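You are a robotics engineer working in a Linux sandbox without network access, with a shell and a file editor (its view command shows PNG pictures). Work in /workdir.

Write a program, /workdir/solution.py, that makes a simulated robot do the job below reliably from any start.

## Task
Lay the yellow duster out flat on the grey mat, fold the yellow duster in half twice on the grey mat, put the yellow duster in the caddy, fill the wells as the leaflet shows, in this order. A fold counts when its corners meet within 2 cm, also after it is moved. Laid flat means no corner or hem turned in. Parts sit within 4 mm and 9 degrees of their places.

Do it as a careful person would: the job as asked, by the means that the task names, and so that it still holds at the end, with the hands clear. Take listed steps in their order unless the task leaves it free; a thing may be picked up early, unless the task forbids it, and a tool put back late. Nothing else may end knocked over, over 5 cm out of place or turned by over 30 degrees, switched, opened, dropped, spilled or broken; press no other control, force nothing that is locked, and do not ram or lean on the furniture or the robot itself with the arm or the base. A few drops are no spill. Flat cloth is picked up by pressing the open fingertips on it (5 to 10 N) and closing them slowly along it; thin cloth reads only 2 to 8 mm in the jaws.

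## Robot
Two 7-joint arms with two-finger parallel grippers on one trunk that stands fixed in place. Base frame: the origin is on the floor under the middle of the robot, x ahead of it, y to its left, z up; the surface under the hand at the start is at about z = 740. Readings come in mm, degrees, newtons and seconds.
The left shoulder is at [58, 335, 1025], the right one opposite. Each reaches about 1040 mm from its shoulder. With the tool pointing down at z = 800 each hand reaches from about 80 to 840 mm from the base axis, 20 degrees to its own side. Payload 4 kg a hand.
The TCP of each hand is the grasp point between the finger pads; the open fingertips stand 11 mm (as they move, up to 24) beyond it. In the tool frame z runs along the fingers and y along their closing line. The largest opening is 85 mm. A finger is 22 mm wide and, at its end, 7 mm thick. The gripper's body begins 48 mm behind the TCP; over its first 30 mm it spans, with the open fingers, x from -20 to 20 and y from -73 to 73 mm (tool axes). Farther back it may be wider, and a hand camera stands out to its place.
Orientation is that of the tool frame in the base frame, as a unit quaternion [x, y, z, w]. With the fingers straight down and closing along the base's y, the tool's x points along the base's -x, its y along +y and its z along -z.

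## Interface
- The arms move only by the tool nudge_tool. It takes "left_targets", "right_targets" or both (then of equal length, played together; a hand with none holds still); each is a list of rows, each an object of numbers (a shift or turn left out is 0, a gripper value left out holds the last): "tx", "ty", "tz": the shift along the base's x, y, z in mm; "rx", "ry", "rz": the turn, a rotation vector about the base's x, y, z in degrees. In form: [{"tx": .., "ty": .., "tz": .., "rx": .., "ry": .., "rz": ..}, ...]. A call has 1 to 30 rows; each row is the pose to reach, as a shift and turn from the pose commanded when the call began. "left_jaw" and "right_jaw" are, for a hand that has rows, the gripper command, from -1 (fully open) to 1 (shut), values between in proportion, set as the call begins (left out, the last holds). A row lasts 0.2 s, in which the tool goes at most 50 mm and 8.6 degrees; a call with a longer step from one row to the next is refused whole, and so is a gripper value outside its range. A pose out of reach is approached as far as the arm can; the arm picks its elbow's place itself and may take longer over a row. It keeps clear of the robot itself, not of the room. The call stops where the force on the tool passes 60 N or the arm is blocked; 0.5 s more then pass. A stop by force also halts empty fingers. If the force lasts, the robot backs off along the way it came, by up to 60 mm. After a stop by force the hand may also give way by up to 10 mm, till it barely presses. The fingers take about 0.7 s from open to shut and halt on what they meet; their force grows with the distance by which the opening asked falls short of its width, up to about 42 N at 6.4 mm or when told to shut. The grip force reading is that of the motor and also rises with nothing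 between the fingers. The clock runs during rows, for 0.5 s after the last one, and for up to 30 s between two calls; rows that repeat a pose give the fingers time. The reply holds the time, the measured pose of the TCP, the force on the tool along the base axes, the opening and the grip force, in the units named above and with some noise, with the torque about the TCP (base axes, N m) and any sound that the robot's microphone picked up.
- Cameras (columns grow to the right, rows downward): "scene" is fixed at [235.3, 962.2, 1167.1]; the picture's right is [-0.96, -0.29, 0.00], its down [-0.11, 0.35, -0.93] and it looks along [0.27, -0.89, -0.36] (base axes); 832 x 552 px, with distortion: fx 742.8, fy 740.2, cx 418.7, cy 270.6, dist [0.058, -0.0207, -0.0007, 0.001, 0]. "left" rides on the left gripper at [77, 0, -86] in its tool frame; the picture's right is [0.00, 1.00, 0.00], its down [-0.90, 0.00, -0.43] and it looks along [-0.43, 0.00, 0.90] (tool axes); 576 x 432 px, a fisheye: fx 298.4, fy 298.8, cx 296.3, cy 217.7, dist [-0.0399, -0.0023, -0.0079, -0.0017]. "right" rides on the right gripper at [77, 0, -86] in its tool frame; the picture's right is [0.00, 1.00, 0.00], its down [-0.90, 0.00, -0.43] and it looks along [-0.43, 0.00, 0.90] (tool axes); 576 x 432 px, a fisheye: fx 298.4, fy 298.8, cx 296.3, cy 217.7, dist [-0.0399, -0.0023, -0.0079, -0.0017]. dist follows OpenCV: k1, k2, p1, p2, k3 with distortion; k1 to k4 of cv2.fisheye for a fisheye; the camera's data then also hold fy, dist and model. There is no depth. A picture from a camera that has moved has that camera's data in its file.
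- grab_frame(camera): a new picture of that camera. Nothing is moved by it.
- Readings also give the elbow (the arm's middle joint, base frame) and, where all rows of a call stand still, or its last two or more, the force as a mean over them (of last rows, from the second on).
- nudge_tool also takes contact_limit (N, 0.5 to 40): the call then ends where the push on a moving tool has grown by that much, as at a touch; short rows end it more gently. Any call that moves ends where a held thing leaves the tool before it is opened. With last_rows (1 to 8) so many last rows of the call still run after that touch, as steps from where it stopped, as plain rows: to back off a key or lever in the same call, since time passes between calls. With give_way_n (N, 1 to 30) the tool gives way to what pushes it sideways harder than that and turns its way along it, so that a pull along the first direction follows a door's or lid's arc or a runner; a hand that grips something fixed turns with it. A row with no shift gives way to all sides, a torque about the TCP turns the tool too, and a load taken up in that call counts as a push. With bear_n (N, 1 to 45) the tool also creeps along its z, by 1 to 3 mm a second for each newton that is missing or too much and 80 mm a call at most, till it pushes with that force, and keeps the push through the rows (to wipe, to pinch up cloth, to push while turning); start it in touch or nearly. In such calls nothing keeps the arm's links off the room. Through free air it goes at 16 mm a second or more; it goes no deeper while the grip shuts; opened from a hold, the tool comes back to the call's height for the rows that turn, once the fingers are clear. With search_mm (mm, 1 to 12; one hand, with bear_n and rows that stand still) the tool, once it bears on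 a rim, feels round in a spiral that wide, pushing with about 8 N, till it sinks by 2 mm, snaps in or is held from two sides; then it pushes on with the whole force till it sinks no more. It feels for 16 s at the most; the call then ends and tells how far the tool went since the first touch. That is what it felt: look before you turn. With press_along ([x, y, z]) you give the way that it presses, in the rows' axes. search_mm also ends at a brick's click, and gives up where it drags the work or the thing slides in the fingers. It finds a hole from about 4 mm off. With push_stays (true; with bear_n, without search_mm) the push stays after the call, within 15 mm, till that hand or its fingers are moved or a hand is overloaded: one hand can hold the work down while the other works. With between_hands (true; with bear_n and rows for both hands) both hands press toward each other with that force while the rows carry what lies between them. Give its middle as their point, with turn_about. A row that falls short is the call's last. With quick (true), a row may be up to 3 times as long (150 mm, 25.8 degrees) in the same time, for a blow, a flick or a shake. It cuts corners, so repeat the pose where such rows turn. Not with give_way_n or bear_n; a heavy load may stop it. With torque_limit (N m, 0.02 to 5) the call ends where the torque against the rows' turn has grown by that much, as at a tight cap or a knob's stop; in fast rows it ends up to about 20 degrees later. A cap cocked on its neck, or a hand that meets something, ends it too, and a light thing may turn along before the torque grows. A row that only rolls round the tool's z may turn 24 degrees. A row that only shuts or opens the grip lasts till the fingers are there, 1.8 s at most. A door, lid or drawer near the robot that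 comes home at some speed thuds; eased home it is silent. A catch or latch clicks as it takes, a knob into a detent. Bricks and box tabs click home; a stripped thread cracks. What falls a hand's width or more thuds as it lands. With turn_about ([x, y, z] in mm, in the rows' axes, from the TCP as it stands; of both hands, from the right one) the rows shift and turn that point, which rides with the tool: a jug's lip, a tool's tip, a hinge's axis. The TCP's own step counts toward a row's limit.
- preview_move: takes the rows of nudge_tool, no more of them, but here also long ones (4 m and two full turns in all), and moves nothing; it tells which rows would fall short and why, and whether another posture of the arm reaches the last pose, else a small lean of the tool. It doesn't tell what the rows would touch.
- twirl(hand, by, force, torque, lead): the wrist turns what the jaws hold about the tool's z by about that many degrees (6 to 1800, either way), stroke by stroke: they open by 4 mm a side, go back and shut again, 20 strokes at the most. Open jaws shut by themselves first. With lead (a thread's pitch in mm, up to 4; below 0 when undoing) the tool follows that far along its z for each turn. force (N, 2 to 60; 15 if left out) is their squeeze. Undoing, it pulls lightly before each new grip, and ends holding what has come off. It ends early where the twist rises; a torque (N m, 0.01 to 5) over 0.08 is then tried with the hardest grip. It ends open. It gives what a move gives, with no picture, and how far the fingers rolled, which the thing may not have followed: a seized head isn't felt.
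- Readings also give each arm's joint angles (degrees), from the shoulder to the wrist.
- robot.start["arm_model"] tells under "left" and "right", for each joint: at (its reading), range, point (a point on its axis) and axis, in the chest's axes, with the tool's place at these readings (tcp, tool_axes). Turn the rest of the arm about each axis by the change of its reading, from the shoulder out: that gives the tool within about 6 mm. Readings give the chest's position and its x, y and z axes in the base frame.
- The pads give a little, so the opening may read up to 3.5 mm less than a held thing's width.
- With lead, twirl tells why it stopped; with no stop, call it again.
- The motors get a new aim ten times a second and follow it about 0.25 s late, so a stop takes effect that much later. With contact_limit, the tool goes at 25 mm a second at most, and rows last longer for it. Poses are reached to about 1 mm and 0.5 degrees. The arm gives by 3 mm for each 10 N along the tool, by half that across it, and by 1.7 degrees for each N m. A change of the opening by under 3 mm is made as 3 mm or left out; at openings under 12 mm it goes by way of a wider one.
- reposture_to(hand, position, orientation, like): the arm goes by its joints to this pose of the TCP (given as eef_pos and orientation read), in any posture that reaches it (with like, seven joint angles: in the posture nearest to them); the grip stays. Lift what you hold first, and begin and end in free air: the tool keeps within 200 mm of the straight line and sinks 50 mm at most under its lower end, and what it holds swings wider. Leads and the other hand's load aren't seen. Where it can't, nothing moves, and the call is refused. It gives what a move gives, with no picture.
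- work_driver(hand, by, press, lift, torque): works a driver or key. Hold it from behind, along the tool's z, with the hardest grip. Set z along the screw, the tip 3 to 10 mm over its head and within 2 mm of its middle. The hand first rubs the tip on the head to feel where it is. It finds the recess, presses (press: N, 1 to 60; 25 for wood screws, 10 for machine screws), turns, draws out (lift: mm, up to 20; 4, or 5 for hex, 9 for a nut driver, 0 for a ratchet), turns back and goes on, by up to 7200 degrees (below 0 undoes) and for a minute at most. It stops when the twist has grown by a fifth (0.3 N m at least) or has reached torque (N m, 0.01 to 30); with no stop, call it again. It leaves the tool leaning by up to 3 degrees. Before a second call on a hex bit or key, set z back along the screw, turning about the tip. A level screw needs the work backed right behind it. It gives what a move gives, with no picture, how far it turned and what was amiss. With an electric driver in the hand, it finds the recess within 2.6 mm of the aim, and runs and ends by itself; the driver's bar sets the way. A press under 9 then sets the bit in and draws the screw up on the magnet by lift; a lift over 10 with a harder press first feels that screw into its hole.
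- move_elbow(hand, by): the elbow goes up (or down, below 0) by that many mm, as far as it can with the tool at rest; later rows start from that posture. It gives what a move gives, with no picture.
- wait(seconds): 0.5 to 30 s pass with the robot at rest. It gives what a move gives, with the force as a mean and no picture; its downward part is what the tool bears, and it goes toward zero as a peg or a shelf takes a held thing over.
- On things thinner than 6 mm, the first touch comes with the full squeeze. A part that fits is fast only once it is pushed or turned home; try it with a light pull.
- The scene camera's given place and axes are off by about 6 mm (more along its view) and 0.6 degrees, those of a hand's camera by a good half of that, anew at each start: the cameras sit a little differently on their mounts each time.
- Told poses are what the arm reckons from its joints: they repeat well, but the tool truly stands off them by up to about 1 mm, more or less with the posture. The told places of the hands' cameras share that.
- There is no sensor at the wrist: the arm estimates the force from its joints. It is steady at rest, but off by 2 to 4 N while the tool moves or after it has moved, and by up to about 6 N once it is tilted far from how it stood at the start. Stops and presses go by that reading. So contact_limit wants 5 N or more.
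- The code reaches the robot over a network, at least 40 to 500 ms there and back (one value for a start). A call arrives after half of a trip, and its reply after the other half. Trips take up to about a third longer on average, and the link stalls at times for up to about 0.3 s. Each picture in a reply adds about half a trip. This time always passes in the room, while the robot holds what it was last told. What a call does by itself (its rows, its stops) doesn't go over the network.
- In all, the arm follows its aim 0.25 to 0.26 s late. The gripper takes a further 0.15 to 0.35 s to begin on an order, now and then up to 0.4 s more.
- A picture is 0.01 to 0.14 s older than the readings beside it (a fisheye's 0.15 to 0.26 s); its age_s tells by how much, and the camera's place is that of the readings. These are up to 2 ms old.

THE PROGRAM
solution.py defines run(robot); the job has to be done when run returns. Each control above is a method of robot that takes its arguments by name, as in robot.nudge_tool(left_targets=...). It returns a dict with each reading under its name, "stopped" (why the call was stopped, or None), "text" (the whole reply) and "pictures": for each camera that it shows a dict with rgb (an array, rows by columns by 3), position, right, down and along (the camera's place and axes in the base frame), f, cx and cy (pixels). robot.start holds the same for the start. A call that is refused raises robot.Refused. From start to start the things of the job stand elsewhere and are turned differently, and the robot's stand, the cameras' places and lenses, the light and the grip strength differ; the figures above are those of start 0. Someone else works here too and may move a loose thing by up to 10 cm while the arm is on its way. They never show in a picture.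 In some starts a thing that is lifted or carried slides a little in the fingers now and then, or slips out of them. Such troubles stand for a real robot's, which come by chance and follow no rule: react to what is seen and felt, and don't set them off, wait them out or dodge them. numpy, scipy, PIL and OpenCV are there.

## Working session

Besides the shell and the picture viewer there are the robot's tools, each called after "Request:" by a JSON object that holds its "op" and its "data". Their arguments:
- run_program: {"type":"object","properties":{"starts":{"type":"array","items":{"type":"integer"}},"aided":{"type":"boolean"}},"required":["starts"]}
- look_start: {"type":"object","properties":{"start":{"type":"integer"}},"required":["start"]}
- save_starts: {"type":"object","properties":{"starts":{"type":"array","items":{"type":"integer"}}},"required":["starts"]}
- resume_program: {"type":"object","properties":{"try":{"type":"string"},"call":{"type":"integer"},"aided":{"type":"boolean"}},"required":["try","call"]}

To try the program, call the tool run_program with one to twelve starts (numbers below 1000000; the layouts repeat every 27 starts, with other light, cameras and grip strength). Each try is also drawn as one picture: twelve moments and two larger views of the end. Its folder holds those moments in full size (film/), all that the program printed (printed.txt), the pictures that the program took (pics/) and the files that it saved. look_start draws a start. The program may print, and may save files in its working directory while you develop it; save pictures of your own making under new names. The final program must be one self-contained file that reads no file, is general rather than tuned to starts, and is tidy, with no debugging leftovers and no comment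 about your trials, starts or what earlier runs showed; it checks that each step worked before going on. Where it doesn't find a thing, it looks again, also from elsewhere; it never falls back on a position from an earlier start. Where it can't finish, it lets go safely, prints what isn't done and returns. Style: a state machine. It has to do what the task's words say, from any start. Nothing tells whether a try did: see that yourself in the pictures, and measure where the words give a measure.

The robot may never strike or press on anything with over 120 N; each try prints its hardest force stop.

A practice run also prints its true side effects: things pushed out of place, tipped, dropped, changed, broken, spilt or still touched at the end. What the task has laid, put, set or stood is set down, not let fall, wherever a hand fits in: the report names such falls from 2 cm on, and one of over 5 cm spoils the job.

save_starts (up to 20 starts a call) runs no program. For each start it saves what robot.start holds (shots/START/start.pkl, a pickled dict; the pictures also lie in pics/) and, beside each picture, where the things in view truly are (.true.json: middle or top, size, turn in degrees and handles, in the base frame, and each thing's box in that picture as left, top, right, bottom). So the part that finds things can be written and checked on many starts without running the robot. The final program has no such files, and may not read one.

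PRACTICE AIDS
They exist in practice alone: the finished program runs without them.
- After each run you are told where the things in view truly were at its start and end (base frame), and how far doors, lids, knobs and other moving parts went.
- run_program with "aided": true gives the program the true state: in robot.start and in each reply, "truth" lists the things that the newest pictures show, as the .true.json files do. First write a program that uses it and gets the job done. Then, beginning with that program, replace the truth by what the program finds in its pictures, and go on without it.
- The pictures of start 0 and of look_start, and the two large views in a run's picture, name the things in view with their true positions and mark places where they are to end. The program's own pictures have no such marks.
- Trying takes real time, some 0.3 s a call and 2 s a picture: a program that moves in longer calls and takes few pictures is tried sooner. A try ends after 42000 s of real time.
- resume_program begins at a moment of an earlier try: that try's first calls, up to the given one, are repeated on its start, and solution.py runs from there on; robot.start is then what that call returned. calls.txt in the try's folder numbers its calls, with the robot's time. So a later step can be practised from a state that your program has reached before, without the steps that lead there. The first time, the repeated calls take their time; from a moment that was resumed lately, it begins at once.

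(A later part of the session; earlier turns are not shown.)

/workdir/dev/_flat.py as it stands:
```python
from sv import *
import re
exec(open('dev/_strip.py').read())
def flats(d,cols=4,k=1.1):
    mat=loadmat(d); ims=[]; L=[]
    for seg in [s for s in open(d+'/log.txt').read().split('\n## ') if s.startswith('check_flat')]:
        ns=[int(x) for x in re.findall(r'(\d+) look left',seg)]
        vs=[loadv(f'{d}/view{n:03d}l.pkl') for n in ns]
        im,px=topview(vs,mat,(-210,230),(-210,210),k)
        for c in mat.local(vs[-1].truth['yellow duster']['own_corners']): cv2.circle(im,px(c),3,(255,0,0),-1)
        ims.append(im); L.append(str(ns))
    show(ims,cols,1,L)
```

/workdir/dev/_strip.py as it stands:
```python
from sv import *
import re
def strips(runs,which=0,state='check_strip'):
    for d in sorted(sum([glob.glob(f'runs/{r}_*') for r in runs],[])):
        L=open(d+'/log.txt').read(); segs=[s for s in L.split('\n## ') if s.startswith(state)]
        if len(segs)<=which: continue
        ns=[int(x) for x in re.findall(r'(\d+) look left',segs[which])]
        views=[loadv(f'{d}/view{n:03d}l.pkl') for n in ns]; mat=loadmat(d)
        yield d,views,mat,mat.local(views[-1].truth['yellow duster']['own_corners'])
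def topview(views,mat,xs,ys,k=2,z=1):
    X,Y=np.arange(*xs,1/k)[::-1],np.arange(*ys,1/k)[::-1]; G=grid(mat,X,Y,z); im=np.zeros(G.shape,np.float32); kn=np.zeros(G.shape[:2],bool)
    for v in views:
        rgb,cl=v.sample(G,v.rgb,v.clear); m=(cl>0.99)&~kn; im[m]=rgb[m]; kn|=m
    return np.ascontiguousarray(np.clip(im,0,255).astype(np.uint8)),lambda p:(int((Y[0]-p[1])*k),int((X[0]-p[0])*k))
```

Request:
{"op": "run_program", "data": {"starts": [702,704,706,708,710,712,714,716,718,720,722,724], "aided": true}}

```text
start 702: the program ran to its end; ended at 731 s after 349 calls; force stops 0; side effects: none; picture: runs/121_start702/film.png
truly, at the start (base frame, mm): yellow duster middle [739.0, -464.0, 741.0], its own corners [[927.0, -582.0, 741.0], [858.0, -287.0, 742.0], [562.0, -350.0, 744.0], [630.0, -644.0, 738.0]], 100% lying open; grey mat top [545.0, -169.0, 744.0], turned -91.0 degrees; caddy top [466.0, 158.0, 746.0], turned -89.0 degrees; caddy middle [515.0, 159.0, 755.0], turned -89.0 degrees; silver paint bottle middle [384.0, 324.0, 783.0], turned 54.0 degrees; gold paint bottle middle [563.0, 388.0, 783.0], turned -92.0 degrees; black paint bottle middle [565.0, 322.0, 783.0], turned 179.0 degrees; white glue bottle middle [426.0, 380.0, 792.0], turned -155.0 degrees; red paint dauber middle [505.0, 299.0, 776.0], turned -138.0 degrees; blue paint dauber middle [513.0, 457.0, 751.0], turned 176.0 degrees; green paint dauber middle [411.0, 445.0, 770.0], turned -172.0 degrees; orange paint dauber middle [483.0, 378.0, 776.0], turned -108.0 degrees; grey mat middle [545.0, -169.0, 742.0], turned -91.0 degrees; bottle board middle [523.0, 361.0, 743.0], turned -93.0 degrees; caddy leaflet middle [871.0, 126.0, 873.0], turned -99.0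 degrees
truly, at the end (base frame, mm): yellow duster middle [462.0, 163.0, 749.0], its own corners [[531.0, 82.0, 747.0], [533.0, 90.0, 747.0], [532.0, 94.0, 758.0], [532.0, 93.0, 747.0]], 27% lying open; grey mat top [545.0, -169.0, 744.0], turned -91.0 degrees; caddy top [466.0, 158.0, 746.0], turned -89.0 degrees; caddy middle [515.0, 159.0, 755.0], turned -89.0 degrees; silver paint bottle middle [642.0, 232.0, 783.0], turned 83.0 degrees; gold paint bottle middle [643.0, 185.0, 783.0], turned -47.0 degrees; black paint bottle middle [644.0, 137.0, 783.0], turned -92.0 degrees; white glue bottle middle [644.0, 89.0, 792.0], turned -65.0 degrees; red paint dauber middle [591.0, 232.0, 776.0], turned -138.0 degrees; blue paint dauber middle [591.0, 185.0, 776.0], turned -159.0 degrees; green paint dauber middle [593.0, 136.0, 776.0], turned 157.0 degrees; orange paint dauber middle [593.0, 88.0, 776.0], turned -63.0 degrees; bottle board middle [523.0, 361.0, 743.0], turned -93.0 degrees; grey mat middle [545.0, -169.0, 742.0], turned -91.0 degrees; caddy leaflet middle [871.0, 126.0, 873.0], turned -99.0 degrees
All done.

start 704: the program ran to its end; ended at 1021 s after 551 calls; force stops 0; side effects: none; picture: runs/121_start704/film.png
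truly, at the start (base frame, mm): yellow duster middle [649.0, -412.0, 741.0], its own corners [[855.0, -491.0, 741.0], [731.0, -215.0, 745.0], [452.0, -335.0, 741.0], [577.0, -594.0, 723.0]], 100% lying open; grey mat top [545.0, -109.0, 744.0], turned -89.0 degrees; caddy top [459.0, 208.0, 746.0], turned -90.0 degrees; caddy middle [508.0, 209.0, 755.0], turned -90.0 degrees; silver paint bottle middle [593.0, 531.0, 755.0], turned -2.0 degrees; gold paint bottle middle [659.0, 533.0, 755.0], turned -1.0 degrees; black paint bottle middle [522.0, 455.0, 783.0], turned 90.0 degrees; white glue bottle middle [668.0, 364.0, 792.0], turned -117.0 degrees; red paint dauber middle [717.0, 472.0, 751.0], turned -79.0 degrees; blue paint dauber middle [469.0, 439.0, 776.0], turned 22.0 degrees; green paint dauber middle [434.0, 388.0, 776.0], turned -89.0 degrees; orange paint dauber middle [363.0, 394.0, 751.0], turned -85.0 degrees; bottle board middle [538.0, 422.0, 743.0], turned -89.0 degrees; grey mat middle [545.0, -109.0, 742.0], turned -89.0 degrees; caddy leaflet middle [854.0, 225.0, 873.0], turned -89.0 degrees
truly, at the end (base frame, mm): yellow duster middle [479.0, -160.0, 752.0], its own corners [[555.0, -238.0, 750.0], [472.0, -193.0, 773.0], [456.0, -29.0, 745.0], [540.0, -243.0, 756.0]], 33% lying open; grey mat top [545.0, -110.0, 744.0], turned -89.0 degrees; caddy top [459.0, 208.0, 746.0], turned -90.0 degrees; caddy middle [508.0, 209.0, 755.0], turned -90.0 degrees; silver paint bottle middle [593.0, 531.0, 755.0], turned -2.0 degrees; gold paint bottle middle [659.0, 533.0, 755.0], turned -1.0 degrees; black paint bottle middle [522.0, 455.0, 783.0], turned 90.0 degrees; white glue bottle middle [668.0, 364.0, 792.0], turned -117.0 degrees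; red paint dauber middle [717.0, 472.0, 751.0], turned -79.0 degrees; blue paint dauber middle [469.0, 439.0, 776.0], turned 22.0 degrees; green paint dauber middle [434.0, 388.0, 776.0], turned -89.0 degrees; orange paint dauber middle [363.0, 394.0, 751.0], turned -85.0 degrees; bottle board middle [538.0, 422.0, 743.0], turned -89.0 degrees; grey mat middle [545.0, -110.0, 742.0], turned -89.0 degrees; caddy leaflet middle [854.0, 225.0, 873.0], turned -89.0 degrees
smooth_packet: the duster is not folded twice
check_strip: the duster is not folded in half
check_strip: the duster is not folded in half
check_strip: the duster is not folded in half
check_strip: the duster is not folded in half
check_strip: the duster is not folded in half
Not done: put it in the caddy; put the silver paint in its well; put the gold paint in its well; put the black paint in its well; put the glue in its well; put the red dauber in its well; put the blue dauber in its well; put the green dauber in its well; put the orange dauber in its well

start 706: the program ran to its end; ended at 898 s after 431 calls; force stops 0; side effects: none; picture: runs/121_start706/film.png
truly, at the start (base frame, mm): yellow duster middle [841.0, -373.0, 740.0], its own corners [[994.0, -534.0, 741.0], [1001.0, -232.0, 742.0], [698.0, -219.0, 741.0], [690.0, -521.0, 741.0]], 100% lying open; grey mat top [635.0, -36.0, 744.0], turned -90.0 degrees; caddy top [581.0, 270.0, 746.0], turned -90.0 degrees; caddy middle [630.0, 270.0, 755.0], turned -90.0 degrees; silver paint bottle middle [824.0, 424.0, 755.0], turned 91.0 degrees; gold paint bottle middle [724.0, 511.0, 783.0], turned 76.0 degrees; black paint bottle middle [653.0, 533.0, 783.0], turned -126.0 degrees; white glue bottle middle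 [486.0, 496.0, 792.0], turned 146.0 degrees; red paint dauber middle [534.0, 386.0, 770.0], turned 103.0 degrees; blue paint dauber middle [526.0, 446.0, 776.0], turned 13.0 degrees; green paint dauber middle [452.0, 444.0, 751.0], turned -96.0 degrees; orange paint dauber middle [694.0, 386.0, 770.0], turned 22.0 degrees; bottle board middle [630.0, 470.0, 743.0], turned -90.0 degrees; grey mat middle [635.0, -36.0, 742.0], turned -90.0 degrees
truly, at the end (base frame, mm): yellow duster middle [573.0, 278.0, 752.0], its own corners [[628.0, 181.0, 747.0], [583.0, 211.0, 749.0], [636.0, 195.0, 751.0], [649.0, 210.0, 750.0]], 27% lying open; grey mat top [636.0, -36.0, 744.0], turned -90.0 degrees; caddy top [581.0, 270.0, 746.0], turned -90.0 degrees; caddy middle [630.0, 270.0, 755.0], turned -90.0 degrees; silver paint bottle middle [759.0, 341.0, 783.0], turned 33.0 degrees; gold paint bottle middle [759.0, 293.0, 783.0], turned -179.0 degrees; black paint bottle middle [758.0, 245.0, 783.0], turned 9.0 degrees; white glue bottle middle [759.0, 198.0, 792.0], turned 11.0 degrees; red paint dauber middle [705.0, 341.0, 776.0], turned 114.0 degrees; blue paint dauber middle [707.0, 294.0, 776.0], turned 43.0 degrees; green paint dauber middle [707.0, 246.0, 776.0], turned 45.0 degrees; orange paint dauber middle [707.0, 197.0, 776.0], turned 161.0 degrees; bottle board middle [630.0, 470.0, 743.0], turned -90.0 degrees; grey mat middle [636.0, -36.0, 742.0], turned -90.0 degrees; caddy leaflet middle [950.0, 232.0, 873.0], turned -93.0 degrees
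All done.

start 708: the program ran to its end; ended at 907 s after 460 calls; force stops 0; side effects: none; picture: runs/121_start708/film.png
truly, at the start (base frame, mm): yellow duster middle [724.0, -471.0, 740.0], its own corners [[910.0, -591.0, 741.0], [846.0, -295.0, 742.0], [548.0, -355.0, 741.0], [613.0, -649.0, 736.0]], 100% lying open; grey mat top [541.0, -152.0, 744.0], turned -86.0 degrees; caddy top [467.0, 170.0, 746.0], turned -92.0 degrees; caddy middle [516.0, 169.0, 755.0], turned -92.0 degrees; silver paint bottle middle [371.0, 411.0, 755.0], turned -93.0 degrees; gold paint bottle middle [651.0, 418.0, 783.0], turned -175.0 degrees; black paint bottle middle [549.0, 432.0, 783.0], turned -51.0 degrees; white glue bottle middle [650.0, 322.0, 792.0], turned 84.0 degrees; red paint dauber middle [376.0, 324.0, 751.0], turned -91.0 degrees; blue paint dauber middle [602.0, 330.0, 776.0], turned 96.0 degrees; green paint dauber middle [472.0, 345.0, 776.0], turned 34.0 degrees; orange paint dauber middle [459.0, 411.0, 776.0], turned 13.0 degrees; grey mat middle [541.0, -152.0, 742.0], turned -86.0 degrees; bottle board middle [560.0, 376.0, 743.0], turned -93.0 degrees; caddy leaflet middle [874.0, 186.0, 873.0], turned -94.0 degrees
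truly, at the end (base frame, mm): yellow duster middle [461.0, 175.0, 751.0], its own corners [[534.0, 98.0, 748.0], [525.0, 100.0, 749.0], [530.0, 104.0, 758.0], [528.0, 101.0, 747.0]], 26% lying open; grey mat top [542.0, -152.0, 744.0], turned -86.0 degrees; caddy top [467.0, 170.0, 746.0], turned -92.0 degrees; caddy middle [516.0, 169.0, 755.0], turned -92.0 degrees; silver paint bottle middle [505.0, -74.0, 759.0], turned -102.0 degrees; gold paint bottle middle [651.0, 418.0, 783.0], turned -175.0 degrees; black paint bottle middle [549.0, 432.0, 783.0], turned -51.0 degrees; white glue bottle middle [650.0, 322.0, 792.0], turned 84.0 degrees; red paint dauber middle [376.0, 324.0, 751.0], turned -91.0 degrees; blue paint dauber middle [602.0, 330.0, 776.0], turned 96.0 degrees; green paint dauber middle [472.0, 345.0, 776.0], turned 34.0 degrees; orange paint dauber middle [459.0, 411.0, 776.0], turned 13.0 degrees; bottle board middle [560.0, 376.0, 743.0], turned -93.0 degrees; grey mat middle [542.0, -152.0, 742.0], turned -86.0 degrees
set_aside: a move was stopped: stopped in row 13 (left hand): the held thing left the tool; the commanded pose is now the measured one
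fetch: the silver paint is not where it was seen
fetch: the silver paint was not found
fetch: the silver paint is not where it was seen
fetch: there is no way to take the silver paint
fetch: the silver paint is not where it was seen
fetch: the hand does not hold the silver paint
fetch: the silver paint is not where it was seen
fetch: the silver paint is not where it was seen
Not done: put the silver paint in its well; put the gold paint in its well; put the black paint in its well; put the glue in its well; put the red dauber in its well; put the blue dauber in its well; put the green dauber in its well; put the orange dauber in its well

start 710: the program ran to its end; ended at 774 s after 377 calls; force stops 0; side effects: none; picture: runs/121_start710/film.png
truly, at the start (base frame, mm): yellow duster middle [806.0, -322.0, 741.0], its own corners [[1006.0, -413.0, 741.0], [899.0, -130.0, 742.0], [618.0, -243.0, 741.0], [726.0, -499.0, 765.0]], 100% lying open; grey mat top [632.0, -6.0, 744.0], turned -91.0 degrees; caddy top [561.0, 310.0, 746.0], turned -87.0 degrees; caddy middle [610.0, 313.0, 755.0], turned -87.0 degrees; silver paint bottle middle [665.0, 536.0, 783.0], turned -173.0 degrees; gold paint bottle middle [767.0, 496.0, 783.0], turned -158.0 degrees; black paint bottle middle [643.0, 587.0, 783.0], turned 135.0 degrees; white glue bottle middle [618.0, 492.0, 792.0], turned -92.0 degrees; red paint dauber middle [442.0, 541.0, 751.0], turned 89.0 degrees; blue paint dauber middle [574.0, 434.0, 751.0], turned -114.0 degrees; green paint dauber middle [720.0, 442.0, 766.0], turned -137.0 degrees; orange paint dauber middle [553.0, 528.0, 776.0], turned -152.0 degrees; grey mat middle [632.0, -6.0, 742.0], turned -91.0 degrees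; bottle board middle [623.0, 524.0, 743.0], turned -87.0 degrees
truly, at the end (base frame, mm): yellow duster middle [559.0, 319.0, 750.0], its own corners [[634.0, 244.0, 748.0], [630.0, 249.0, 749.0], [629.0, 252.0, 759.0], [629.0, 252.0, 747.0]], 26% lying open; grey mat top [633.0, -6.0, 744.0], turned -91.0 degrees; caddy top [561.0, 310.0, 746.0], turned -87.0 degrees; caddy middle [610.0, 313.0, 755.0], turned -87.0 degrees; silver paint bottle middle [735.0, 391.0, 783.0], turned 53.0 degrees; gold paint bottle middle [737.0, 343.0, 783.0], turned -127.0 degrees; black paint bottle middle [739.0, 297.0, 783.0], turned -165.0 degrees; white glue bottle middle [741.0, 249.0, 792.0], turned 12.0 degrees; red paint dauber middle [681.0, 389.0, 776.0], turned 20.0 degrees; blue paint dauber middle [684.0, 341.0, 776.0], turned -141.0 degrees; green paint dauber middle [687.0, 294.0, 776.0], turned -21.0 degrees; orange paint dauber middle [689.0, 246.0, 776.0], turned -108.0 degrees; bottle board middle [624.0, 526.0, 743.0], turned -87.0 degrees; grey mat middle [633.0, -6.0, 742.0], turned -91.0 degrees; caddy leaflet middle [973.0, 221.0, 873.0], turned -102.0 degrees
All done.

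start 712: the program ran to its end; ended at 747 s after 372 calls; force stops 0; side effects: none; picture: runs/121_start712/film.png
truly, at the start (base frame, mm): yellow duster middle [681.0, -390.0, 741.0], its own corners [[900.0, -426.0, 741.0], [719.0, -183.0, 742.0], [473.0, -359.0, 741.0], [657.0, -496.0, 749.0]], 100% lying open; grey mat top [497.0, -66.0, 744.0], turned -87.0 degrees; caddy top [411.0, 263.0, 746.0], turned -96.0 degrees; caddy middle [460.0, 258.0, 755.0], turned -96.0 degrees; silver paint bottle middle [453.0, 573.0, 755.0], turned -3.0 degrees; gold paint bottle middle [533.0, 435.0, 783.0], turned -100.0 degrees; black paint bottle middle [560.0, 504.0, 783.0], turned -108.0 degrees; white glue bottle middle [701.0, 447.0, 757.0], turned -94.0 degrees; red paint dauber middle [385.0, 460.0, 776.0], turned -145.0 degrees; blue paint dauber middle [322.0, 512.0, 770.0], turned -168.0 degrees; green paint dauber middle [361.0, 417.0, 776.0], turned -72.0 degrees; orange paint dauber middle [383.0, 521.0, 776.0], turned 82.0 degrees; grey mat middle [497.0, -66.0, 742.0], turned -87.0 degrees; bottle board middle [480.0, 470.0, 743.0], turned -90.0 degrees; caddy leaflet middle [819.0, 188.0, 873.0], turned -84.0 degrees
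truly, at the end (base frame, mm): yellow duster middle [413.0, 266.0, 749.0], its own corners [[474.0, 176.0, 747.0], [474.0, 188.0, 749.0], [471.0, 190.0, 756.0], [473.0, 188.0, 747.0]], 27% lying open; grey mat top [498.0, -67.0, 744.0], turned -87.0 degrees; caddy top [411.0, 263.0, 746.0], turned -96.0 degrees; caddy middle [460.0, 258.0, 755.0], turned -96.0 degrees; silver paint bottle middle [595.0, 315.0, 783.0], turned -117.0 degrees; gold paint bottle middle [589.0, 268.0, 783.0], turned -11.0 degrees; black paint bottle middle [586.0, 221.0, 783.0], turned 0.0 degrees; white glue bottle middle [580.0, 174.0, 792.0], turned -111.0 degrees; red paint dauber middle [543.0, 321.0, 776.0], turned 170.0 degrees; blue paint dauber middle [538.0, 274.0, 776.0], turned -168.0 degrees; green paint dauber middle [533.0, 227.0, 776.0], turned -72.0 degrees; orange paint dauber middle [529.0, 180.0, 776.0], turned 112.0 degrees; bottle board middle [480.0, 470.0, 743.0], turned -90.0 degrees; grey mat middle [498.0, -67.0, 742.0], turned -87.0 degrees; caddy leaflet middle [819.0, 188.0, 873.0], turned -84.0 degrees
insert: a move was stopped: stopped in row 5 (left hand): the held thing left the tool; the commanded pose is now the measured one
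All done.

start 714: the program ran to its end; ended at 694 s after 330 calls; force stops 0; side effects: none; picture: runs/121_start714/film.png
truly, at the start (base frame, mm): yellow duster middle [648.0, -307.0, 741.0], its own corners [[828.0, -436.0, 741.0], [778.0, -138.0, 742.0], [478.0, -182.0, 745.0], [528.0, -480.0, 741.0]], 100% lying open; grey mat top [490.0, -22.0, 744.0], turned -88.0 degrees; caddy top [446.0, 322.0, 746.0], turned -93.0 degrees; caddy middle [495.0, 319.0, 755.0], turned -93.0 degrees; silver paint bottle middle [366.0, 499.0, 783.0], turned -55.0 degrees; gold paint bottle middle [452.0, 579.0, 783.0], turned -13.0 degrees; black paint bottle middle [551.0, 499.0, 783.0], turned -14.0 degrees; white glue bottle middle [679.0, 522.0, 772.0], turned 68.0 degrees; red paint dauber middle [583.0, 583.0, 776.0], turned -178.0 degrees; blue paint dauber middle [338.0, 558.0, 776.0], turned 150.0 degrees; green paint dauber middle [390.0, 635.0, 751.0], turned -176.0 degrees; orange paint dauber middle [429.0, 528.0, 776.0], turned -91.0 degrees; grey mat middle [490.0, -22.0, 742.0], turned -88.0 degrees; bottle board middle [468.0, 527.0, 743.0], turned -87.0 degrees; caddy leaflet middle [807.0, 350.0, 873.0], turned -86.0 degrees
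truly, at the end (base frame, mm): yellow duster middle [444.0, 327.0, 749.0], its own corners [[512.0, 244.0, 748.0], [511.0, 252.0, 752.0], [511.0, 256.0, 758.0], [508.0, 249.0, 747.0]], 26% lying open; grey mat top [491.0, -22.0, 744.0], turned -88.0 degrees; caddy top [446.0, 322.0, 746.0], turned -93.0 degrees; caddy middle [495.0, 319.0, 755.0], turned -93.0 degrees; silver paint bottle middle [627.0, 385.0, 783.0], turned -55.0 degrees; gold paint bottle middle [623.0, 338.0, 783.0], turned 93.0 degrees; black paint bottle middle [621.0, 290.0, 783.0], turned 91.0 degrees; white glue bottle middle [619.0, 243.0, 792.0], turned 105.0 degrees; red paint dauber middle [575.0, 387.0, 776.0], turned -177.0 degrees; blue paint dauber middle [573.0, 341.0, 776.0], turned -180.0 degrees; green paint dauber middle [570.0, 293.0, 776.0], turned 63.0 degrees; orange paint dauber middle [569.0, 245.0, 776.0], turned -61.0 degrees; bottle board middle [468.0, 527.0, 743.0], turned -87.0 degrees; grey mat middle [491.0, -22.0, 742.0], turned -88.0 degrees; caddy leaflet middle [807.0, 350.0, 873.0], turned -86.0 degrees
All done.

start 716: the program ran to its end; ended at 789 s after 356 calls; force stops 0; side effects: none; picture: runs/121_start716/film.png
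truly, at the start (base frame, mm): yellow duster middle [827.0, -426.0, 741.0], its own corners [[1011.0, -545.0, 741.0], [949.0, -252.0, 742.0], [651.0, -309.0, 741.0], [714.0, -597.0, 732.0]], 100% lying open; grey mat top [641.0, -110.0, 744.0], turned -87.0 degrees; caddy top [577.0, 206.0, 746.0], turned -90.0 degrees; caddy middle [626.0, 206.0, 755.0], turned -90.0 degrees; silver paint bottle middle [556.0, 329.0, 773.0], turned 21.0 degrees; gold paint bottle middle [720.0, 382.0, 783.0], turned -38.0 degrees; black paint bottle middle [487.0, 478.0, 783.0], turned 78.0 degrees; white glue bottle middle [847.0, 419.0, 757.0], turned 83.0 degrees; red paint dauber middle [684.0, 515.0, 751.0], turned 179.0 degrees; blue paint dauber middle [531.0, 432.0, 776.0], turned -104.0 degrees; green paint dauber middle [641.0, 515.0, 751.0], turned 1.0 degrees; orange paint dauber middle [612.0, 366.0, 776.0], turned -115.0 degrees; bottle board middle [630.0, 420.0, 743.0], turned -90.0 degrees; grey mat middle [641.0, -110.0, 742.0], turned -87.0 degrees
truly, at the end (base frame, mm): yellow duster middle [576.0, 211.0, 749.0], its own corners [[646.0, 130.0, 748.0], [650.0, 139.0, 751.0], [646.0, 144.0, 760.0], [646.0, 141.0, 747.0]], 27% lying open; grey mat top [641.0, -110.0, 744.0], turned -87.0 degrees; caddy top [577.0, 206.0, 746.0], turned -90.0 degrees; caddy middle [626.0, 206.0, 755.0], turned -90.0 degrees; silver paint bottle middle [755.0, 279.0, 783.0], turned 155.0 degrees; gold paint bottle middle [754.0, 230.0, 783.0], turned 53.0 degrees; black paint bottle middle [754.0, 183.0, 783.0], turned -57.0 degrees; white glue bottle middle [754.0, 135.0, 792.0], turned 54.0 degrees; red paint dauber middle [703.0, 279.0, 776.0], turned -175.0 degrees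; blue paint dauber middle [703.0, 231.0, 776.0], turned -75.0 degrees; green paint dauber middle [703.0, 183.0, 776.0], turned -171.0 degrees; orange paint dauber middle [702.0, 136.0, 776.0], turned 110.0 degrees; bottle board middle [630.0, 420.0, 743.0], turned -90.0 degrees; grey mat middle [641.0, -110.0, 742.0], turned -87.0 degrees
All done.

start 718: the program ran to its end; ended at 773 s after 367 calls; force stops 0; side effects: none; picture: runs/121_start718/film.png
truly, at the start (base frame, mm): yellow duster middle [748.0, -341.0, 741.0], its own corners [[926.0, -468.0, 741.0], [873.0, -170.0, 742.0], [576.0, -224.0, 741.0], [635.0, -499.0, 765.0]], 100% lying open; grey mat top [533.0, -19.0, 744.0], turned -92.0 degrees; caddy top [503.0, 311.0, 746.0], turned -91.0 degrees; caddy middle [552.0, 310.0, 755.0], turned -91.0 degrees; silver paint bottle middle [565.0, 488.0, 783.0], turned -90.0 degrees; gold paint bottle middle [420.0, 543.0, 783.0], turned -97.0 degrees; black paint bottle middle [724.0, 488.0, 755.0], turned -90.0 degrees; white glue bottle middle [438.0, 489.0, 792.0], turned -126.0 degrees; red paint dauber middle [587.0, 552.0, 776.0], turned -175.0 degrees; blue paint dauber middle [709.0, 578.0, 751.0], turned 90.0 degrees; green paint dauber middle [372.0, 499.0, 770.0], turned 180.0 degrees; orange paint dauber middle [509.0, 615.0, 751.0], turned 179.0 degrees; bottle board middle [530.0, 520.0, 743.0], turned -90.0 degrees; grey mat middle [533.0, -19.0, 742.0], turned -92.0 degrees; caddy leaflet middle [873.0, 272.0, 873.0], turned -79.0 degrees
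truly, at the end (base frame, mm): yellow duster middle [500.0, 320.0, 750.0], its own corners [[571.0, 243.0, 748.0], [569.0, 246.0, 750.0], [572.0, 252.0, 756.0], [566.0, 249.0, 747.0]], 26% lying open; grey mat top [533.0, -19.0, 744.0], turned -92.0 degrees; caddy top [503.0, 311.0, 746.0], turned -91.0 degrees; caddy middle [552.0, 310.0, 755.0], turned -91.0 degrees; silver paint bottle middle [681.0, 379.0, 783.0], turned -90.0 degrees; gold paint bottle middle [680.0, 332.0, 783.0], turned -82.0 degrees; black paint bottle middle [680.0, 283.0, 783.0], turned -81.0 degrees; white glue bottle middle [679.0, 237.0, 792.0], turned -21.0 degrees; red paint dauber middle [631.0, 381.0, 776.0], turned -176.0 degrees; blue paint dauber middle [629.0, 332.0, 776.0], turned 92.0 degrees; green paint dauber middle [628.0, 285.0, 776.0], turned 150.0 degrees; orange paint dauber middle [628.0, 238.0, 776.0], turned -129.0 degrees; bottle board middle [530.0, 520.0, 743.0], turned -90.0 degrees; grey mat middle [533.0, -19.0, 742.0], turned -92.0 degrees; caddy leaflet middle [873.0, 272.0, 873.0], turned -79.0 degrees
All done.

start 720: the program ran to its end; ended at 707 s after 357 calls; force stops 0; side effects: none; picture: runs/121_start720/film.png
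truly, at the start (base frame, mm): yellow duster middle [759.0, -410.0, 741.0], its own corners [[964.0, -493.0, 741.0], [844.0, -215.0, 742.0], [564.0, -330.0, 741.0], [687.0, -599.0, 760.0]], 100% lying open; grey mat top [533.0, -101.0, 744.0], turned -90.0 degrees; caddy top [504.0, 211.0, 746.0], turned -87.0 degrees; caddy middle [553.0, 214.0, 755.0], turned -87.0 degrees; silver paint bottle middle [551.0, 393.0, 783.0], turned -1.0 degrees; gold paint bottle middle [638.0, 469.0, 783.0], turned 8.0 degrees; black paint bottle middle [491.0, 468.0, 783.0], turned 94.0 degrees; white glue bottle middle [620.0, 376.0, 792.0], turned -90.0 degrees; red paint dauber middle [536.0, 447.0, 776.0], turned -110.0 degrees; blue paint dauber middle [431.0, 436.0, 776.0], turned -72.0 degrees; green paint dauber middle [697.0, 368.0, 751.0], turned 93.0 degrees; orange paint dauber middle [379.0, 495.0, 770.0], turned -16.0 degrees; bottle board middle [515.0, 409.0, 743.0], turned -90.0 degrees; grey mat middle [533.0, -101.0, 742.0], turned -90.0 degrees; caddy leaflet middle [853.0, 270.0, 873.0], turned -92.0 degrees
truly, at the end (base frame, mm): yellow duster middle [504.0, 219.0, 749.0], its own corners [[576.0, 139.0, 748.0], [580.0, 154.0, 748.0], [578.0, 156.0, 758.0], [574.0, 149.0, 747.0]], 27% lying open; grey mat top [533.0, -101.0, 744.0], turned -90.0 degrees; caddy top [505.0, 211.0, 746.0], turned -87.0 degrees; caddy middle [554.0, 214.0, 755.0], turned -87.0 degrees; silver paint bottle middle [677.0, 293.0, 783.0], turned -45.0 degrees; gold paint bottle middle [681.0, 246.0, 783.0], turned 97.0 degrees; black paint bottle middle [683.0, 199.0, 783.0], turned -176.0 degrees; white glue bottle middle [687.0, 151.0, 792.0], turned -6.0 degrees; red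 paint dauber middle [625.0, 291.0, 776.0], turned -110.0 degrees; blue paint dauber middle [629.0, 242.0, 776.0], turned -102.0 degrees; green paint dauber middle [631.0, 195.0, 776.0], turned 60.0 degrees; orange paint dauber middle [635.0, 148.0, 776.0], turned 29.0 degrees; bottle board middle [515.0, 409.0, 743.0], turned -90.0 degrees; grey mat middle [533.0, -101.0, 742.0], turned -90.0 degrees; caddy leaflet middle [853.0, 270.0, 873.0], turned -92.0 degrees
All done.

start 722: the program ran to its end; ended at 758 s after 356 calls; force stops 0; side effects: none; picture: runs/121_start722/film.png
truly, at the start (base frame, mm): yellow duster middle [712.0, -327.0, 741.0], its own corners [[922.0, -394.0, 741.0], [782.0, -126.0, 742.0], [511.0, -264.0, 741.0], [663.0, -499.0, 749.0]], 100% lying open; grey mat top [543.0, 10.0, 744.0], turned -92.0 degrees; caddy top [481.0, 320.0, 746.0], turned -90.0 degrees; caddy middle [530.0, 320.0, 755.0], turned -90.0 degrees; silver paint bottle middle [534.0, 457.0, 783.0], turned 175.0 degrees; gold paint bottle middle [418.0, 488.0, 783.0], turned 33.0 degrees; black paint bottle middle [659.0, 534.0, 783.0], turned -180.0 degrees; white glue bottle middle [492.0, 560.0, 792.0], turned 50.0 degrees; red paint dauber middle [406.0, 539.0, 776.0], turned 17.0 degrees; blue paint dauber middle [545.0, 505.0, 776.0], turned -4.0 degrees; green paint dauber middle [491.0, 435.0, 772.0], turned 12.0 degrees; orange paint dauber middle [651.0, 580.0, 776.0], turned 179.0 degrees; bottle board middle [523.0, 515.0, 743.0], turned -90.0 degrees; grey mat middle [543.0, 10.0, 742.0], turned -92.0 degrees
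truly, at the end (base frame, mm): yellow duster middle [480.0, 323.0, 749.0], its own corners [[547.0, 241.0, 749.0], [551.0, 250.0, 750.0], [547.0, 255.0, 760.0], [546.0, 251.0, 748.0]], 27% lying open; grey mat top [543.0, 10.0, 744.0], turned -92.0 degrees; caddy top [481.0, 320.0, 746.0], turned -90.0 degrees; caddy middle [530.0, 320.0, 755.0], turned -90.0 degrees; silver paint bottle middle [658.0, 393.0, 783.0], turned 130.0 degrees; gold paint bottle middle [658.0, 345.0, 783.0], turned 33.0 degrees; black paint bottle middle [658.0, 297.0, 783.0], turned -179.0 degrees; white glue bottle middle [657.0, 249.0, 792.0], turned 155.0 degrees; red paint dauber middle [607.0, 392.0, 776.0], turned 17.0 degrees; blue paint dauber middle [606.0, 345.0, 776.0], turned 26.0 degrees; green paint dauber middle [607.0, 295.0, 776.0], turned -68.0 degrees; orange paint dauber middle [606.0, 249.0, 776.0], turned 34.0 degrees; bottle board middle [523.0, 515.0, 743.0], turned -90.0 degrees; grey mat middle [543.0, 10.0, 742.0], turned -92.0 degrees; caddy leaflet middle [873.0, 274.0, 873.0], turned -96.0 degrees
fetch: a move was stopped: stopped in row 6 (left hand): the held thing left the tool; the commanded pose is now the measured one
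All done.

start 724: the program ran to its end; ended at 315 s after 181 calls; force stops 0; side effects: none; picture: runs/121_start724/film.png
truly, at the start (base frame, mm): yellow duster middle [771.0, -455.0, 740.0], its own corners [[966.0, -560.0, 741.0], [877.0, -271.0, 742.0], [585.0, -356.0, 741.0], [685.0, -599.0, 763.0]], 100% lying open; grey mat top [595.0, -124.0, 744.0], turned -86.0 degrees; caddy top [528.0, 214.0, 746.0], turned -88.0 degrees; caddy middle [577.0, 216.0, 755.0], turned -88.0 degrees; silver paint bottle middle [631.0, 457.0, 783.0], turned 150.0 degrees; gold paint bottle middle [711.0, 435.0, 783.0], turned -167.0 degrees; black paint bottle middle [493.0, 527.0, 755.0], turned 178.0 degrees; white glue bottle middle [606.0, 376.0, 792.0], turned 28.0 degrees; red paint dauber middle [495.0, 362.0, 776.0], turned 30.0 degrees; blue paint dauber middle [698.0, 525.0, 751.0], turned 178.0 degrees; green paint dauber middle [453.0, 441.0, 776.0], turned 150.0 degrees; orange paint dauber middle [720.0, 377.0, 776.0], turned -115.0 degrees; grey mat middle [595.0, -124.0, 742.0], turned -86.0 degrees; bottle board middle [587.0, 419.0, 743.0], turned -88.0 degrees
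truly, at the end (base frame, mm): yellow duster middle [521.0, -189.0, 750.0], its own corners [[588.0, -283.0, 745.0], [572.0, -258.0, 777.0], [581.0, -99.0, 748.0], [589.0, -265.0, 745.0]], 30% lying open; grey mat top [595.0, -124.0, 744.0], turned -86.0 degrees; caddy top [528.0, 214.0, 746.0], turned -88.0 degrees; caddy middle [577.0, 216.0, 755.0], turned -88.0 degrees; silver paint bottle middle [631.0, 457.0, 783.0], turned 150.0 degrees; gold paint bottle middle [711.0, 435.0, 783.0], turned -167.0 degrees; black paint bottle middle [493.0, 527.0, 755.0], turned 178.0 degrees; white glue bottle middle [606.0, 376.0, 792.0], turned 28.0 degrees; red paint dauber middle [495.0, 362.0, 776.0], turned 30.0 degrees; blue paint dauber middle [698.0, 525.0, 751.0], turned 178.0 degrees; green paint dauber middle [453.0, 441.0, 776.0], turned 150.0 degrees; orange paint dauber middle [720.0, 377.0, 776.0], turned -115.0 degrees; bottle board middle [587.0, 419.0, 743.0], turned -88.0 degrees; grey mat middle [595.0, -124.0, 742.0], turned -86.0 degrees
smooth_packet: the duster is not folded twice
check_strip: the duster is not folded in half
check_strip: the duster is not folded in half
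check_strip: the duster is not folded in half
check_strip: the duster is not folded in half
check_strip: the duster is not folded in half
Not done: put it in the caddy; put the silver paint in its well; put the gold paint in its well; put the black paint in its well; put the glue in its well; put the red dauber in its well; put the blue dauber in its well; put the green dauber in its well; put the orange dauber in its well
```

```bash
cd /workdir; ./f3.sh 121; for s in 704 706 724; do echo == $s; grep "^##\|^#>\|^!!" runs/121_start$s/log.txt | grep -A22 "## fold_once" | cut -c1-150; done
```

```text
702  |  -6,-11   0, -4 w3.5 2.5 |  -3,-13   2, -8   1,  1 z19 =23 |  -4,-16   2,-13   1, -9 z10 =16 |  -4,-16   2,-13   1, -9 z10 =16 |   1,-11   2, -3   1,  0 z11 =15
704  |  16,  5 -42,  8 w1.5 1.9 1.9 |  15,  5 -67, 51 -79,216 z-11 =231 smooth_packet the duster is not folded twice check_strip the duster is not folded in half check_strip the duster is not folded in half check_strip the duster is not folded in half check_strip the duster is not folded in half check_strip the duster is not folded in half
706  | -12,-16 -58,-10 w2.4 2.4 2.4 3.1 | -11,-15 -64, -7 -13, -6 z 7 =64 | -11,-17 -64, -7 -13,-12 z 3 =64 | -11,-17 -64, -7 -13,-12 z 3 =64 | -21,-30 -67,  0 -13,-16 z 1 =67
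708  |   5, -1  -2, -2 w3.6 2.8 |   5, -1  -5, -9  -1,  2 z16 =16 |   5, -1  -5,-10   0, -5 z 9 =13 |   5, -1  -5,-10   0, -5 z 9 =13 |   6, -3  -3,  0   3,  3 z11 =12 set_aside a move was stopped: stopped in row 13 (left hand): the held thing left the tool; the commanded pose is now the measured one fetch the silver paint is not where it was seen fetch the silver paint was not found fetch the silver paint is not where it was seen fetch there is no way to take the silver paint fetch the silver paint is not where it was seen fetch the hand does not hold the silver paint fetch the silver paint is not where it was seen fetch the silver paint is not where it was seen
710  |   0,-14  -1, -6 w6.1 2.5 |   1,-14  -4,-12  -6, -2 z17 =21 |   1,-14  -4,-16  -5,-11 z10 =16 |   1,-14  -4,-16  -5,-11 z10 =16 |   6, -7   1, -2   0,  1 z12 =14
712  |  -1,-14   0, -6 w8.7 2.0 |   0,-16  -3, -3  -5,  2 z12 =22 |   0,-16  -3, -4  -7, -4 z 8 =16 |   0,-16  -3, -4  -7, -4 z 8 =16 |   0,-12   0,  0  -2,  2 z 9 =16 insert a move was stopped: stopped in row 5 (left hand): the held thing left the tool; the commanded pose is now the measured one
714  |   0,-10  -2, -2 w3.6 2.5 |   1,-10   2, -4   2,  3 z14 =19 |   1,-12   2, -8   1, -4 z10 =12 |   1,-12   2, -8   1, -4 z10 =12 |   4, -5   3,  3   3,  7 z11 =15
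716  |  -5,-12   2, -4 w3.2 2.7 |  -4,-15   3,-10   2,  0 z18 =24 |  -4,-16   4,-11   2, -7 z10 =16 |  -4,-16   4,-11   2, -7 z10 =16 |  -1,-11   3, -2   0,  3 z13 =18
718  |   0,-11  -2, -3 w3.3 2.4 |   2,-11   0,-18   5, -6 z14 =20 |   2,-11   1,-20   4,-13 z 9 =20 |   2,-11   1,-20   4,-13 z 9 =20 |   5, -6   3, -3   5,  3 z 9 =12
720  |  -4,-12   0, -3 w4.8 2.3 |  -2,-14   4, -1   3,  5 z16 =24 |  -2,-14   4, -2   3, -1 z10 =17 |  -2,-14   4, -2   3, -1 z10 =17 |   3,-10   7,  5   5,  7 z11 =19
722  |  -4,-13   3, -3 w4.0 2.6 |  -3,-16   2, -9   0,  0 z16 =23 |  -3,-16   2,-12  -1, -7 z11 =16 |  -3,-16   2,-12  -1, -7 z11 =16 |   1,-10   4, -1   1,  4 z12 =17 fetch a move was stopped: stopped in row 6 (left hand): the held thing left the tool; the commanded pose is now the measured one
724  |  -4,-14   1, -4 w10.8 |  -2,-18 -17,  8   3,166 z 3 =184 smooth_packet the duster is not folded twice check_strip the duster is not folded in half check_strip the duster is not folded in half check_strip the duster is not folded in half check_strip the duster is not folded in half check_strip the duster is not folded in half
== 704
## fold_once 379 [[159, -149, 1], [149, 148, 9], [-151, 147, 4], [-139, -150, 1]] top 9 open 1.00
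#> lost [] 1.5 1.9
## check_strip 404 [[3, -147, 10], [3, 149, 10], [-4, 158, 1], [-13, -127, 4]] top 11 open 0.51
#> strip 2 -15 -2
## check_strip 419 [[16, -124, 7], [-32, 165, 5], [-4, 158, 1], [-12, -129, 12]] top 50 open 0.50
#> strip 4 0 6
## check_strip 435 [[14, -122, 7], [-42, 169, 10], [-4, 157, 1], [-12, -129, 12]] top 27 open 0.51
#> strip 4 0 6
## check_strip 451 [[5, -127, 7], [-46, 165, 10], [-4, 157, 1], [-11, -132, 12]] top 28 open 0.51
#> strip 4 0 3
## fold_twice 461 [[5, -127, 7], [-46, 165, 10], [-4, 157, 1], [-11, -132, 12]] top 28 open 0.51
#> grip 1.5
#> grip 1.9
#> grip 1.9
## smooth_packet 507 [[7, -128, 6], [-75, -82, 29], [-87, 83, 1], [-8, -133, 12]] top 37 open 0.33
#> packet [150. 219.] -2
!! smooth_packet the duster is not folded twice
## recover_duster 514 [[7, -128, 6], [-75, -82, 29], [-87, 83, 1], [-8, -133, 12]] top 37 open 0.33
## check_strip 518 [[7, -128, 6], [-75, -82, 29], [-87, 83, 1], [-8, -133, 12]] top 37 open 0.33
!! check_strip the duster is not folded in half
## recover_duster 521 [[7, -128, 6], [-75, -82, 29], [-87, 83, 1], [-8, -133, 12]] top 37 open 0.33
## check_strip 525 [[7, -128, 6], [-75, -82, 29], [-87, 83, 1], [-8, -133, 12]] top 37 open 0.33
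!! check_strip the duster is not folded in half
== 706
## fold_once 80 [[159, -154, 1], [151, 149, 3], [-150, 146, 4], [-144, -156, 1]] top 4 open 1.00
#> lost [] 2.0 2.0
## check_strip 105 [[-17, -158, 1], [-17, 143, 3], [-20, 145, 1], [-21, -147, 1]] top 13 open 0.53
#> strip 43 -1 6
## check_strip 120 [[-26, -154, 2], [-68, 143, 2], [-20, 145, 1], [-21, -147, 2]] top 29 open 0.53
#> strip 4 0 -5
## check_strip 135 [[-23, -157, 2], [-73, 139, 3], [-20, 145, 1], [-21, -148, 1]] top 28 open 0.53
#> strip 4 0 6
## check_strip 151 [[-33, -163, 1], [-78, 135, 3], [-20, 145, 1], [-21, -147, 4]] top 25 open 0.53
#> strip 4 0 -8
## fold_twice 161 [[-33, -163, 1], [-78, 135, 3], [-20, 145, 1], [-21, -147, 4]] top 25 open 0.53
#> grip 2.4
#> grip 2.4
#> grip 2.4
## smooth_packet 207 [[-31, -163, 1], [-84, -155, 5], [-33, -154, 11], [-20, -148, 4]] top 32 open 0.27
#> packet [155. 156.] 0
## patted [[-31, -163, 1], [-83, -155, 6], [-33, -155, 7], [-20, -148, 4]] top 31 open 0.27
## stow 222 [[-31, -165, 1], [-84, -155, 5], [-33, -160, 7], [-20, -148, 4]] top 31 open 0.27
#> packet [155. 156.] 0
#> grip 3.1
## check_stowed 243 [[4, 233, 3], [-45, 257, 4], [10, 251, 8], [14, 246, 4]] top 33 open 0.27
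#> stowed [156. 166.] [-5. 14.  8.] [78. 97.]
#> slid 22
== 724
## fold_once 72 [[162, -149, 1], [151, 149, 3], [-147, 147, 4], [-138, -151, 1]] top 4 open 1.00
#> lost [] 1.9 1.9
## check_strip 93 [[-9, -151, 2], [-10, 148, 4], [-10, 148, 1], [-14, -141, 1]] top 13 open 0.51
#> strip 0 -3 6
## check_strip 109 [[-18, -155, 1], [-9, 144, 5], [-10, 148, 1], [-14, -141, 2]] top 12 open 0.52
#> strip 0 -7 -4
## fold_twice 119 [[-18, -155, 1], [-9, 144, 5], [-10, 148, 1], [-14, -141, 2]] top 12 open 0.52
#> grip 10.8
## smooth_packet 141 [[-16, -159, 1], [-31, -133, 33], [-11, 25, 4], [-14, -141, 1]] top 33 open 0.30
#> packet [173. 199.] -7
!! smooth_packet the duster is not folded twice
## recover_duster 144 [[-16, -159, 1], [-31, -133, 33], [-11, 25, 4], [-14, -141, 1]] top 33 open 0.30
## check_strip 148 [[-16, -159, 1], [-31, -133, 33], [-11, 25, 4], [-14, -141, 1]] top 33 open 0.30
!! check_strip the duster is not folded in half
## recover_duster 151 [[-16, -159, 1], [-31, -133, 33], [-11, 25, 4], [-14, -141, 1]] top 33 open 0.30
## check_strip 155 [[-16, -159, 1], [-31, -133, 33], [-11, 25, 4], [-14, -141, 1]] top 33 open 0.30
!! check_strip the duster is not folded in half
## recover_duster 158 [[-16, -159, 1], [-31, -133, 33], [-11, 25, 4], [-14, -141, 1]] top 33 open 0.30
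## check_strip 162 [[-16, -159, 1], [-31, -133, 33], [-11, 25, 4], [-14, -141, 1]] top 33 open 0.30
!! check_strip the duster is not folded in half
## recover_duster 165 [[-16, -159, 1], [-31, -133, 33], [-11, 25, 4], [-14, -141, 1]] top 33 open 0.30
## check_strip 169 [[-16, -159, 1], [-31, -133, 33], [-11, 25, 4], [-14, -141, 1]] top 33 open 0.30
!! check_strip the duster is not folded in half
```

```bash
cd /workdir; grep "^##\|^#>\|^!!" runs/121_start704/log.txt | grep -B200 "## fold_once" | cut -c1-150; python - <<E
exec(open('dev/_flat.py').read())
flats('runs/121_start704',6,0.7)
E
```

```text
## survey 0 [[303, -387, -3], [184, -109, 1], [-97, -224, -3], [24, -485, -21]] top 2 open 1.00
## find_duster 11 [[302, -387, -3], [184, -109, 1], [-97, -223, -3], [22, -485, -21]] top 2 open 1.00
## clear_corners 13 [[302, -387, -3], [184, -109, 1], [-97, -223, -3], [22, -485, -21]] top 2 open 1.00
## find_duster 18 [[306, -368, -3], [167, -101, 2], [-100, -224, -3], [31, -484, -21]] top 8 open 1.00
## clear_corners 20 [[306, -368, -3], [167, -101, 2], [-100, -224, -3], [31, -484, -21]] top 8 open 1.00
## lay_flat 20 [[306, -368, -3], [167, -101, 2], [-100, -224, -3], [31, -484, -21]] top 8 open 1.00
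## check_flat 46 [[169, -107, 1], [147, 156, 1], [-135, 184, 20], [-125, -87, 1]] top 27 open 0.84
#> [273. 300. 280. 289.] [14. 21. 24.  1.] 0.786
## stretch 53 [[169, -107, 1], [147, 156, 1], [-135, 184, 20], [-125, -87, 1]] top 27 open 0.84
## check_flat 58 [[189, -125, 1], [181, 146, 0], [-105, 185, 9], [-114, -94, 1]] top 22 open 0.94
#> [269. 300. 283. 301.] [13.  4. 23.  2.] 0.876
## stretch 65 [[189, -125, 1], [181, 146, 0], [-105, 185, 9], [-114, -94, 1]] top 22 open 0.94
## check_flat 70 [[157, -148, 1], [146, 144, 11], [-149, 150, 2], [-147, -143, 1]] top 17 open 0.97
#> [292. 297. 289. 300.] [10.  2. 16.  6.] 0.909
## stretch 77 [[157, -148, 1], [146, 144, 11], [-149, 150, 2], [-147, -143, 1]] top 17 open 0.97
## check_flat 82 [[156, -166, 1], [140, 125, 12], [-155, 126, 2], [-148, -167, 1]] top 17 open 0.98
#> [293. 297. 290. 299.] [10.  0. 14.  7.] 0.908
## stretch 85 [[156, -166, 1], [140, 125, 12], [-155, 126, 2], [-148, -167, 1]] top 17 open 0.98
## check_flat 90 [[161, -146, 1], [148, 151, 7], [-151, 149, 3], [-142, -146, 1]] top 15 open 0.99
#> [297. 299. 292. 300.] [11.  2. 13.  5.] 0.919
## stretch 97 [[161, -146, 1], [148, 151, 7], [-151, 149, 3], [-142, -146, 1]] top 15 open 0.99
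## check_flat 102 [[158, -148, 1], [147, 149, 7], [-151, 149, 4], [-146, -147, 1]] top 15 open 0.99
#> [295. 298. 294. 300.] [11.  4. 11.  7.] 0.915
## stretch 109 [[158, -148, 1], [147, 149, 7], [-151, 149, 4], [-146, -147, 1]] top 15 open 0.99
## check_flat 114 [[157, -149, 1], [147, 148, 7], [-151, 149, 4], [-147, -146, 1]] top 15 open 0.99
#> [296. 298. 293. 299.] [10.  1. 12.  7.] 0.918
## lay_flat 121 [[157, -149, 1], [147, 148, 7], [-151, 149, 4], [-147, -146, 1]] top 15 open 0.99
## check_flat 148 [[167, -108, 1], [147, 160, 1], [-134, 186, 17], [-74, -98, 2]] top 23 open 0.84
#> [274. 302. 294. 267.] [13. 24. 16.  3.] 0.777
## stretch 155 [[167, -108, 1], [147, 160, 1], [-134, 186, 17], [-74, -98, 2]] top 23 open 0.84
## check_flat 160 [[185, -125, 1], [185, 146, -1], [-102, 192, 5], [-67, -102, 1]] top 21 open 0.93
#> [268. 299. 297. 272.] [13.  6.  1.  6.] 0.851
## stretch 167 [[185, -125, 1], [185, 146, -1], [-102, 192, 5], [-67, -102, 1]] top 21 open 0.93
## check_flat 172 [[137, -166, 1], [150, 126, 10], [-147, 154, 3], [-62, -95, 1]] top 16 open 0.90
#> [292. 298. 286. 238.] [9. 2. 2. 2.] 0.828
## stretch 179 [[137, -166, 1], [150, 126, 10], [-147, 154, 3], [-62, -95, 1]] top 16 open 0.90
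## check_flat 184 [[137, -170, 1], [136, 110, 11], [-154, 145, 2], [-63, -107, 1]] top 16 open 0.90
#> [281. 292. 293. 237.] [16.  1. -6.  4.] 0.827
## stretch 187 [[137, -170, 1], [136, 110, 11], [-154, 145, 2], [-63, -107, 1]] top 16 open 0.90
## check_flat 192 [[161, -143, 1], [146, 153, 9], [-152, 148, 6], [-63, -107, 1]] top 16 open 0.93
#> [295. 300. 291. 248.] [13.  4. -2.  4.] 0.86
## stretch 199 [[161, -143, 1], [146, 153, 9], [-152, 148, 6], [-63, -107, 1]] top 16 open 0.93
## check_flat 204 [[156, -149, 1], [144, 145, 8], [-152, 148, 7], [-66, -111, 1]] top 15 open 0.93
#> [296. 299. 291. 251.] [15.  4. -2.  4.] 0.861
## stretch 211 [[156, -149, 1], [144, 145, 8], [-152, 148, 7], [-66, -111, 1]] top 15 open 0.93
## check_flat 216 [[154, -151, 1], [142, 143, 8], [-152, 148, 6], [-63, -113, 1]] top 15 open 0.93
#> [292. 296. 288. 253.] [15.  3. -2.  3.] 0.858
## lay_flat 223 [[154, -151, 1], [142, 143, 8], [-152, 148, 6], [-63, -113, 1]] top 15 open 0.93
## check_flat 246 [[170, -108, 1], [149, 163, 1], [-132, 185, 19], [-73, -96, 2]] top 23 open 0.84
#> [271. 300. 291. 267.] [14. 24. 17.  2.] 0.758
## stretch 253 [[170, -108, 1], [149, 163, 1], [-132, 185, 19], [-73, -96, 2]] top 23 open 0.84
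## check_flat 258 [[179, -120, 1], [187, 153, -2], [-98, 202, 2], [-72, -93, 1]] top 19 open 0.91
#> [269. 297. 292. 265.] [13.  3.  1.  4.] 0.839
## stretch 265 [[179, -120, 1], [187, 153, -2], [-98, 202, 2], [-72, -93, 1]] top 19 open 0.91
## check_flat 270 [[141, -158, 1], [148, 128, 13], [-145, 158, 2], [-97, -109, 1]] top 13 open 0.93
#> [288. 293. 295. 259.] [11. -0.  2.  5.] 0.866
## stretch 277 [[141, -158, 1], [148, 128, 13], [-145, 158, 2], [-97, -109, 1]] top 13 open 0.93
## check_flat 282 [[113, -182, 1], [119, 101, 13], [-172, 123, 3], [-114, -124, 1]] top 15 open 0.90
#> [288. 292. 281. 258.] [11. -0.  9.  5.] 0.844
## stretch 285 [[113, -182, 1], [119, 101, 13], [-172, 123, 3], [-114, -124, 1]] top 15 open 0.90
## check_flat 290 [[151, -145, 1], [148, 153, 9], [-152, 149, 5], [-113, -124, 1]] top 16 open 0.96
#> [300. 302. 282. 273.] [12.  5.  3.  4.] 0.892
## stretch 297 [[151, -145, 1], [148, 153, 9], [-152, 149, 5], [-113, -124, 1]] top 16 open 0.96
## check_flat 302 [[143, -156, 1], [137, 140, 9], [-158, 139, 5], [-133, -138, 1]] top 15 open 0.96
#> [295. 294. 283. 286.] [11.  4.  6.  5.] 0.888
## stretch 309 [[143, -156, 1], [137, 140, 9], [-158, 139, 5], [-133, -138, 1]] top 15 open 0.96
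## check_flat 314 [[147, -150, 1], [149, 148, 9], [-152, 149, 4], [-131, -137, 0]] top 15 open 0.98
#> [300. 302. 293. 280.] [13.  4.  3.  6.] 0.907
## lay_flat 321 [[147, -150, 1], [149, 148, 9], [-152, 149, 4], [-131, -137, 0]] top 15 open 0.98
## check_flat 348 [[165, -107, 1], [148, 165, 1], [-126, 192, 18], [-134, -98, 1]] top 23 open 0.91
#> [271. 280. 269. 295.] [14. 10. -0.  3.] 0.823
## stretch 355 [[165, -107, 1], [148, 165, 1], [-126, 192, 18], [-134, -98, 1]] top 23 open 0.91
## check_flat 360 [[154, -164, 1], [134, 130, 12], [-159, 127, 9], [-146, -169, 1]] top 12 open 1.00
#> [296. 297. 295. 297.] [11.  5.  5.  6.] 0.925
## stretch 367 [[154, -164, 1], [134, 130, 12], [-159, 127, 9], [-146, -169, 1]] top 12 open 1.00
## check_flat 372 [[159, -149, 1], [149, 148, 9], [-151, 147, 4], [-139, -150, 1]] top 9 open 1.00
#> [297. 299. 295. 295.] [12.  3.  2.  6.] 0.936
## fold_once 379 [[159, -149, 1], [149, 148, 9], [-151, 147, 4], [-139, -150, 1]] top 9 open 1.00
```

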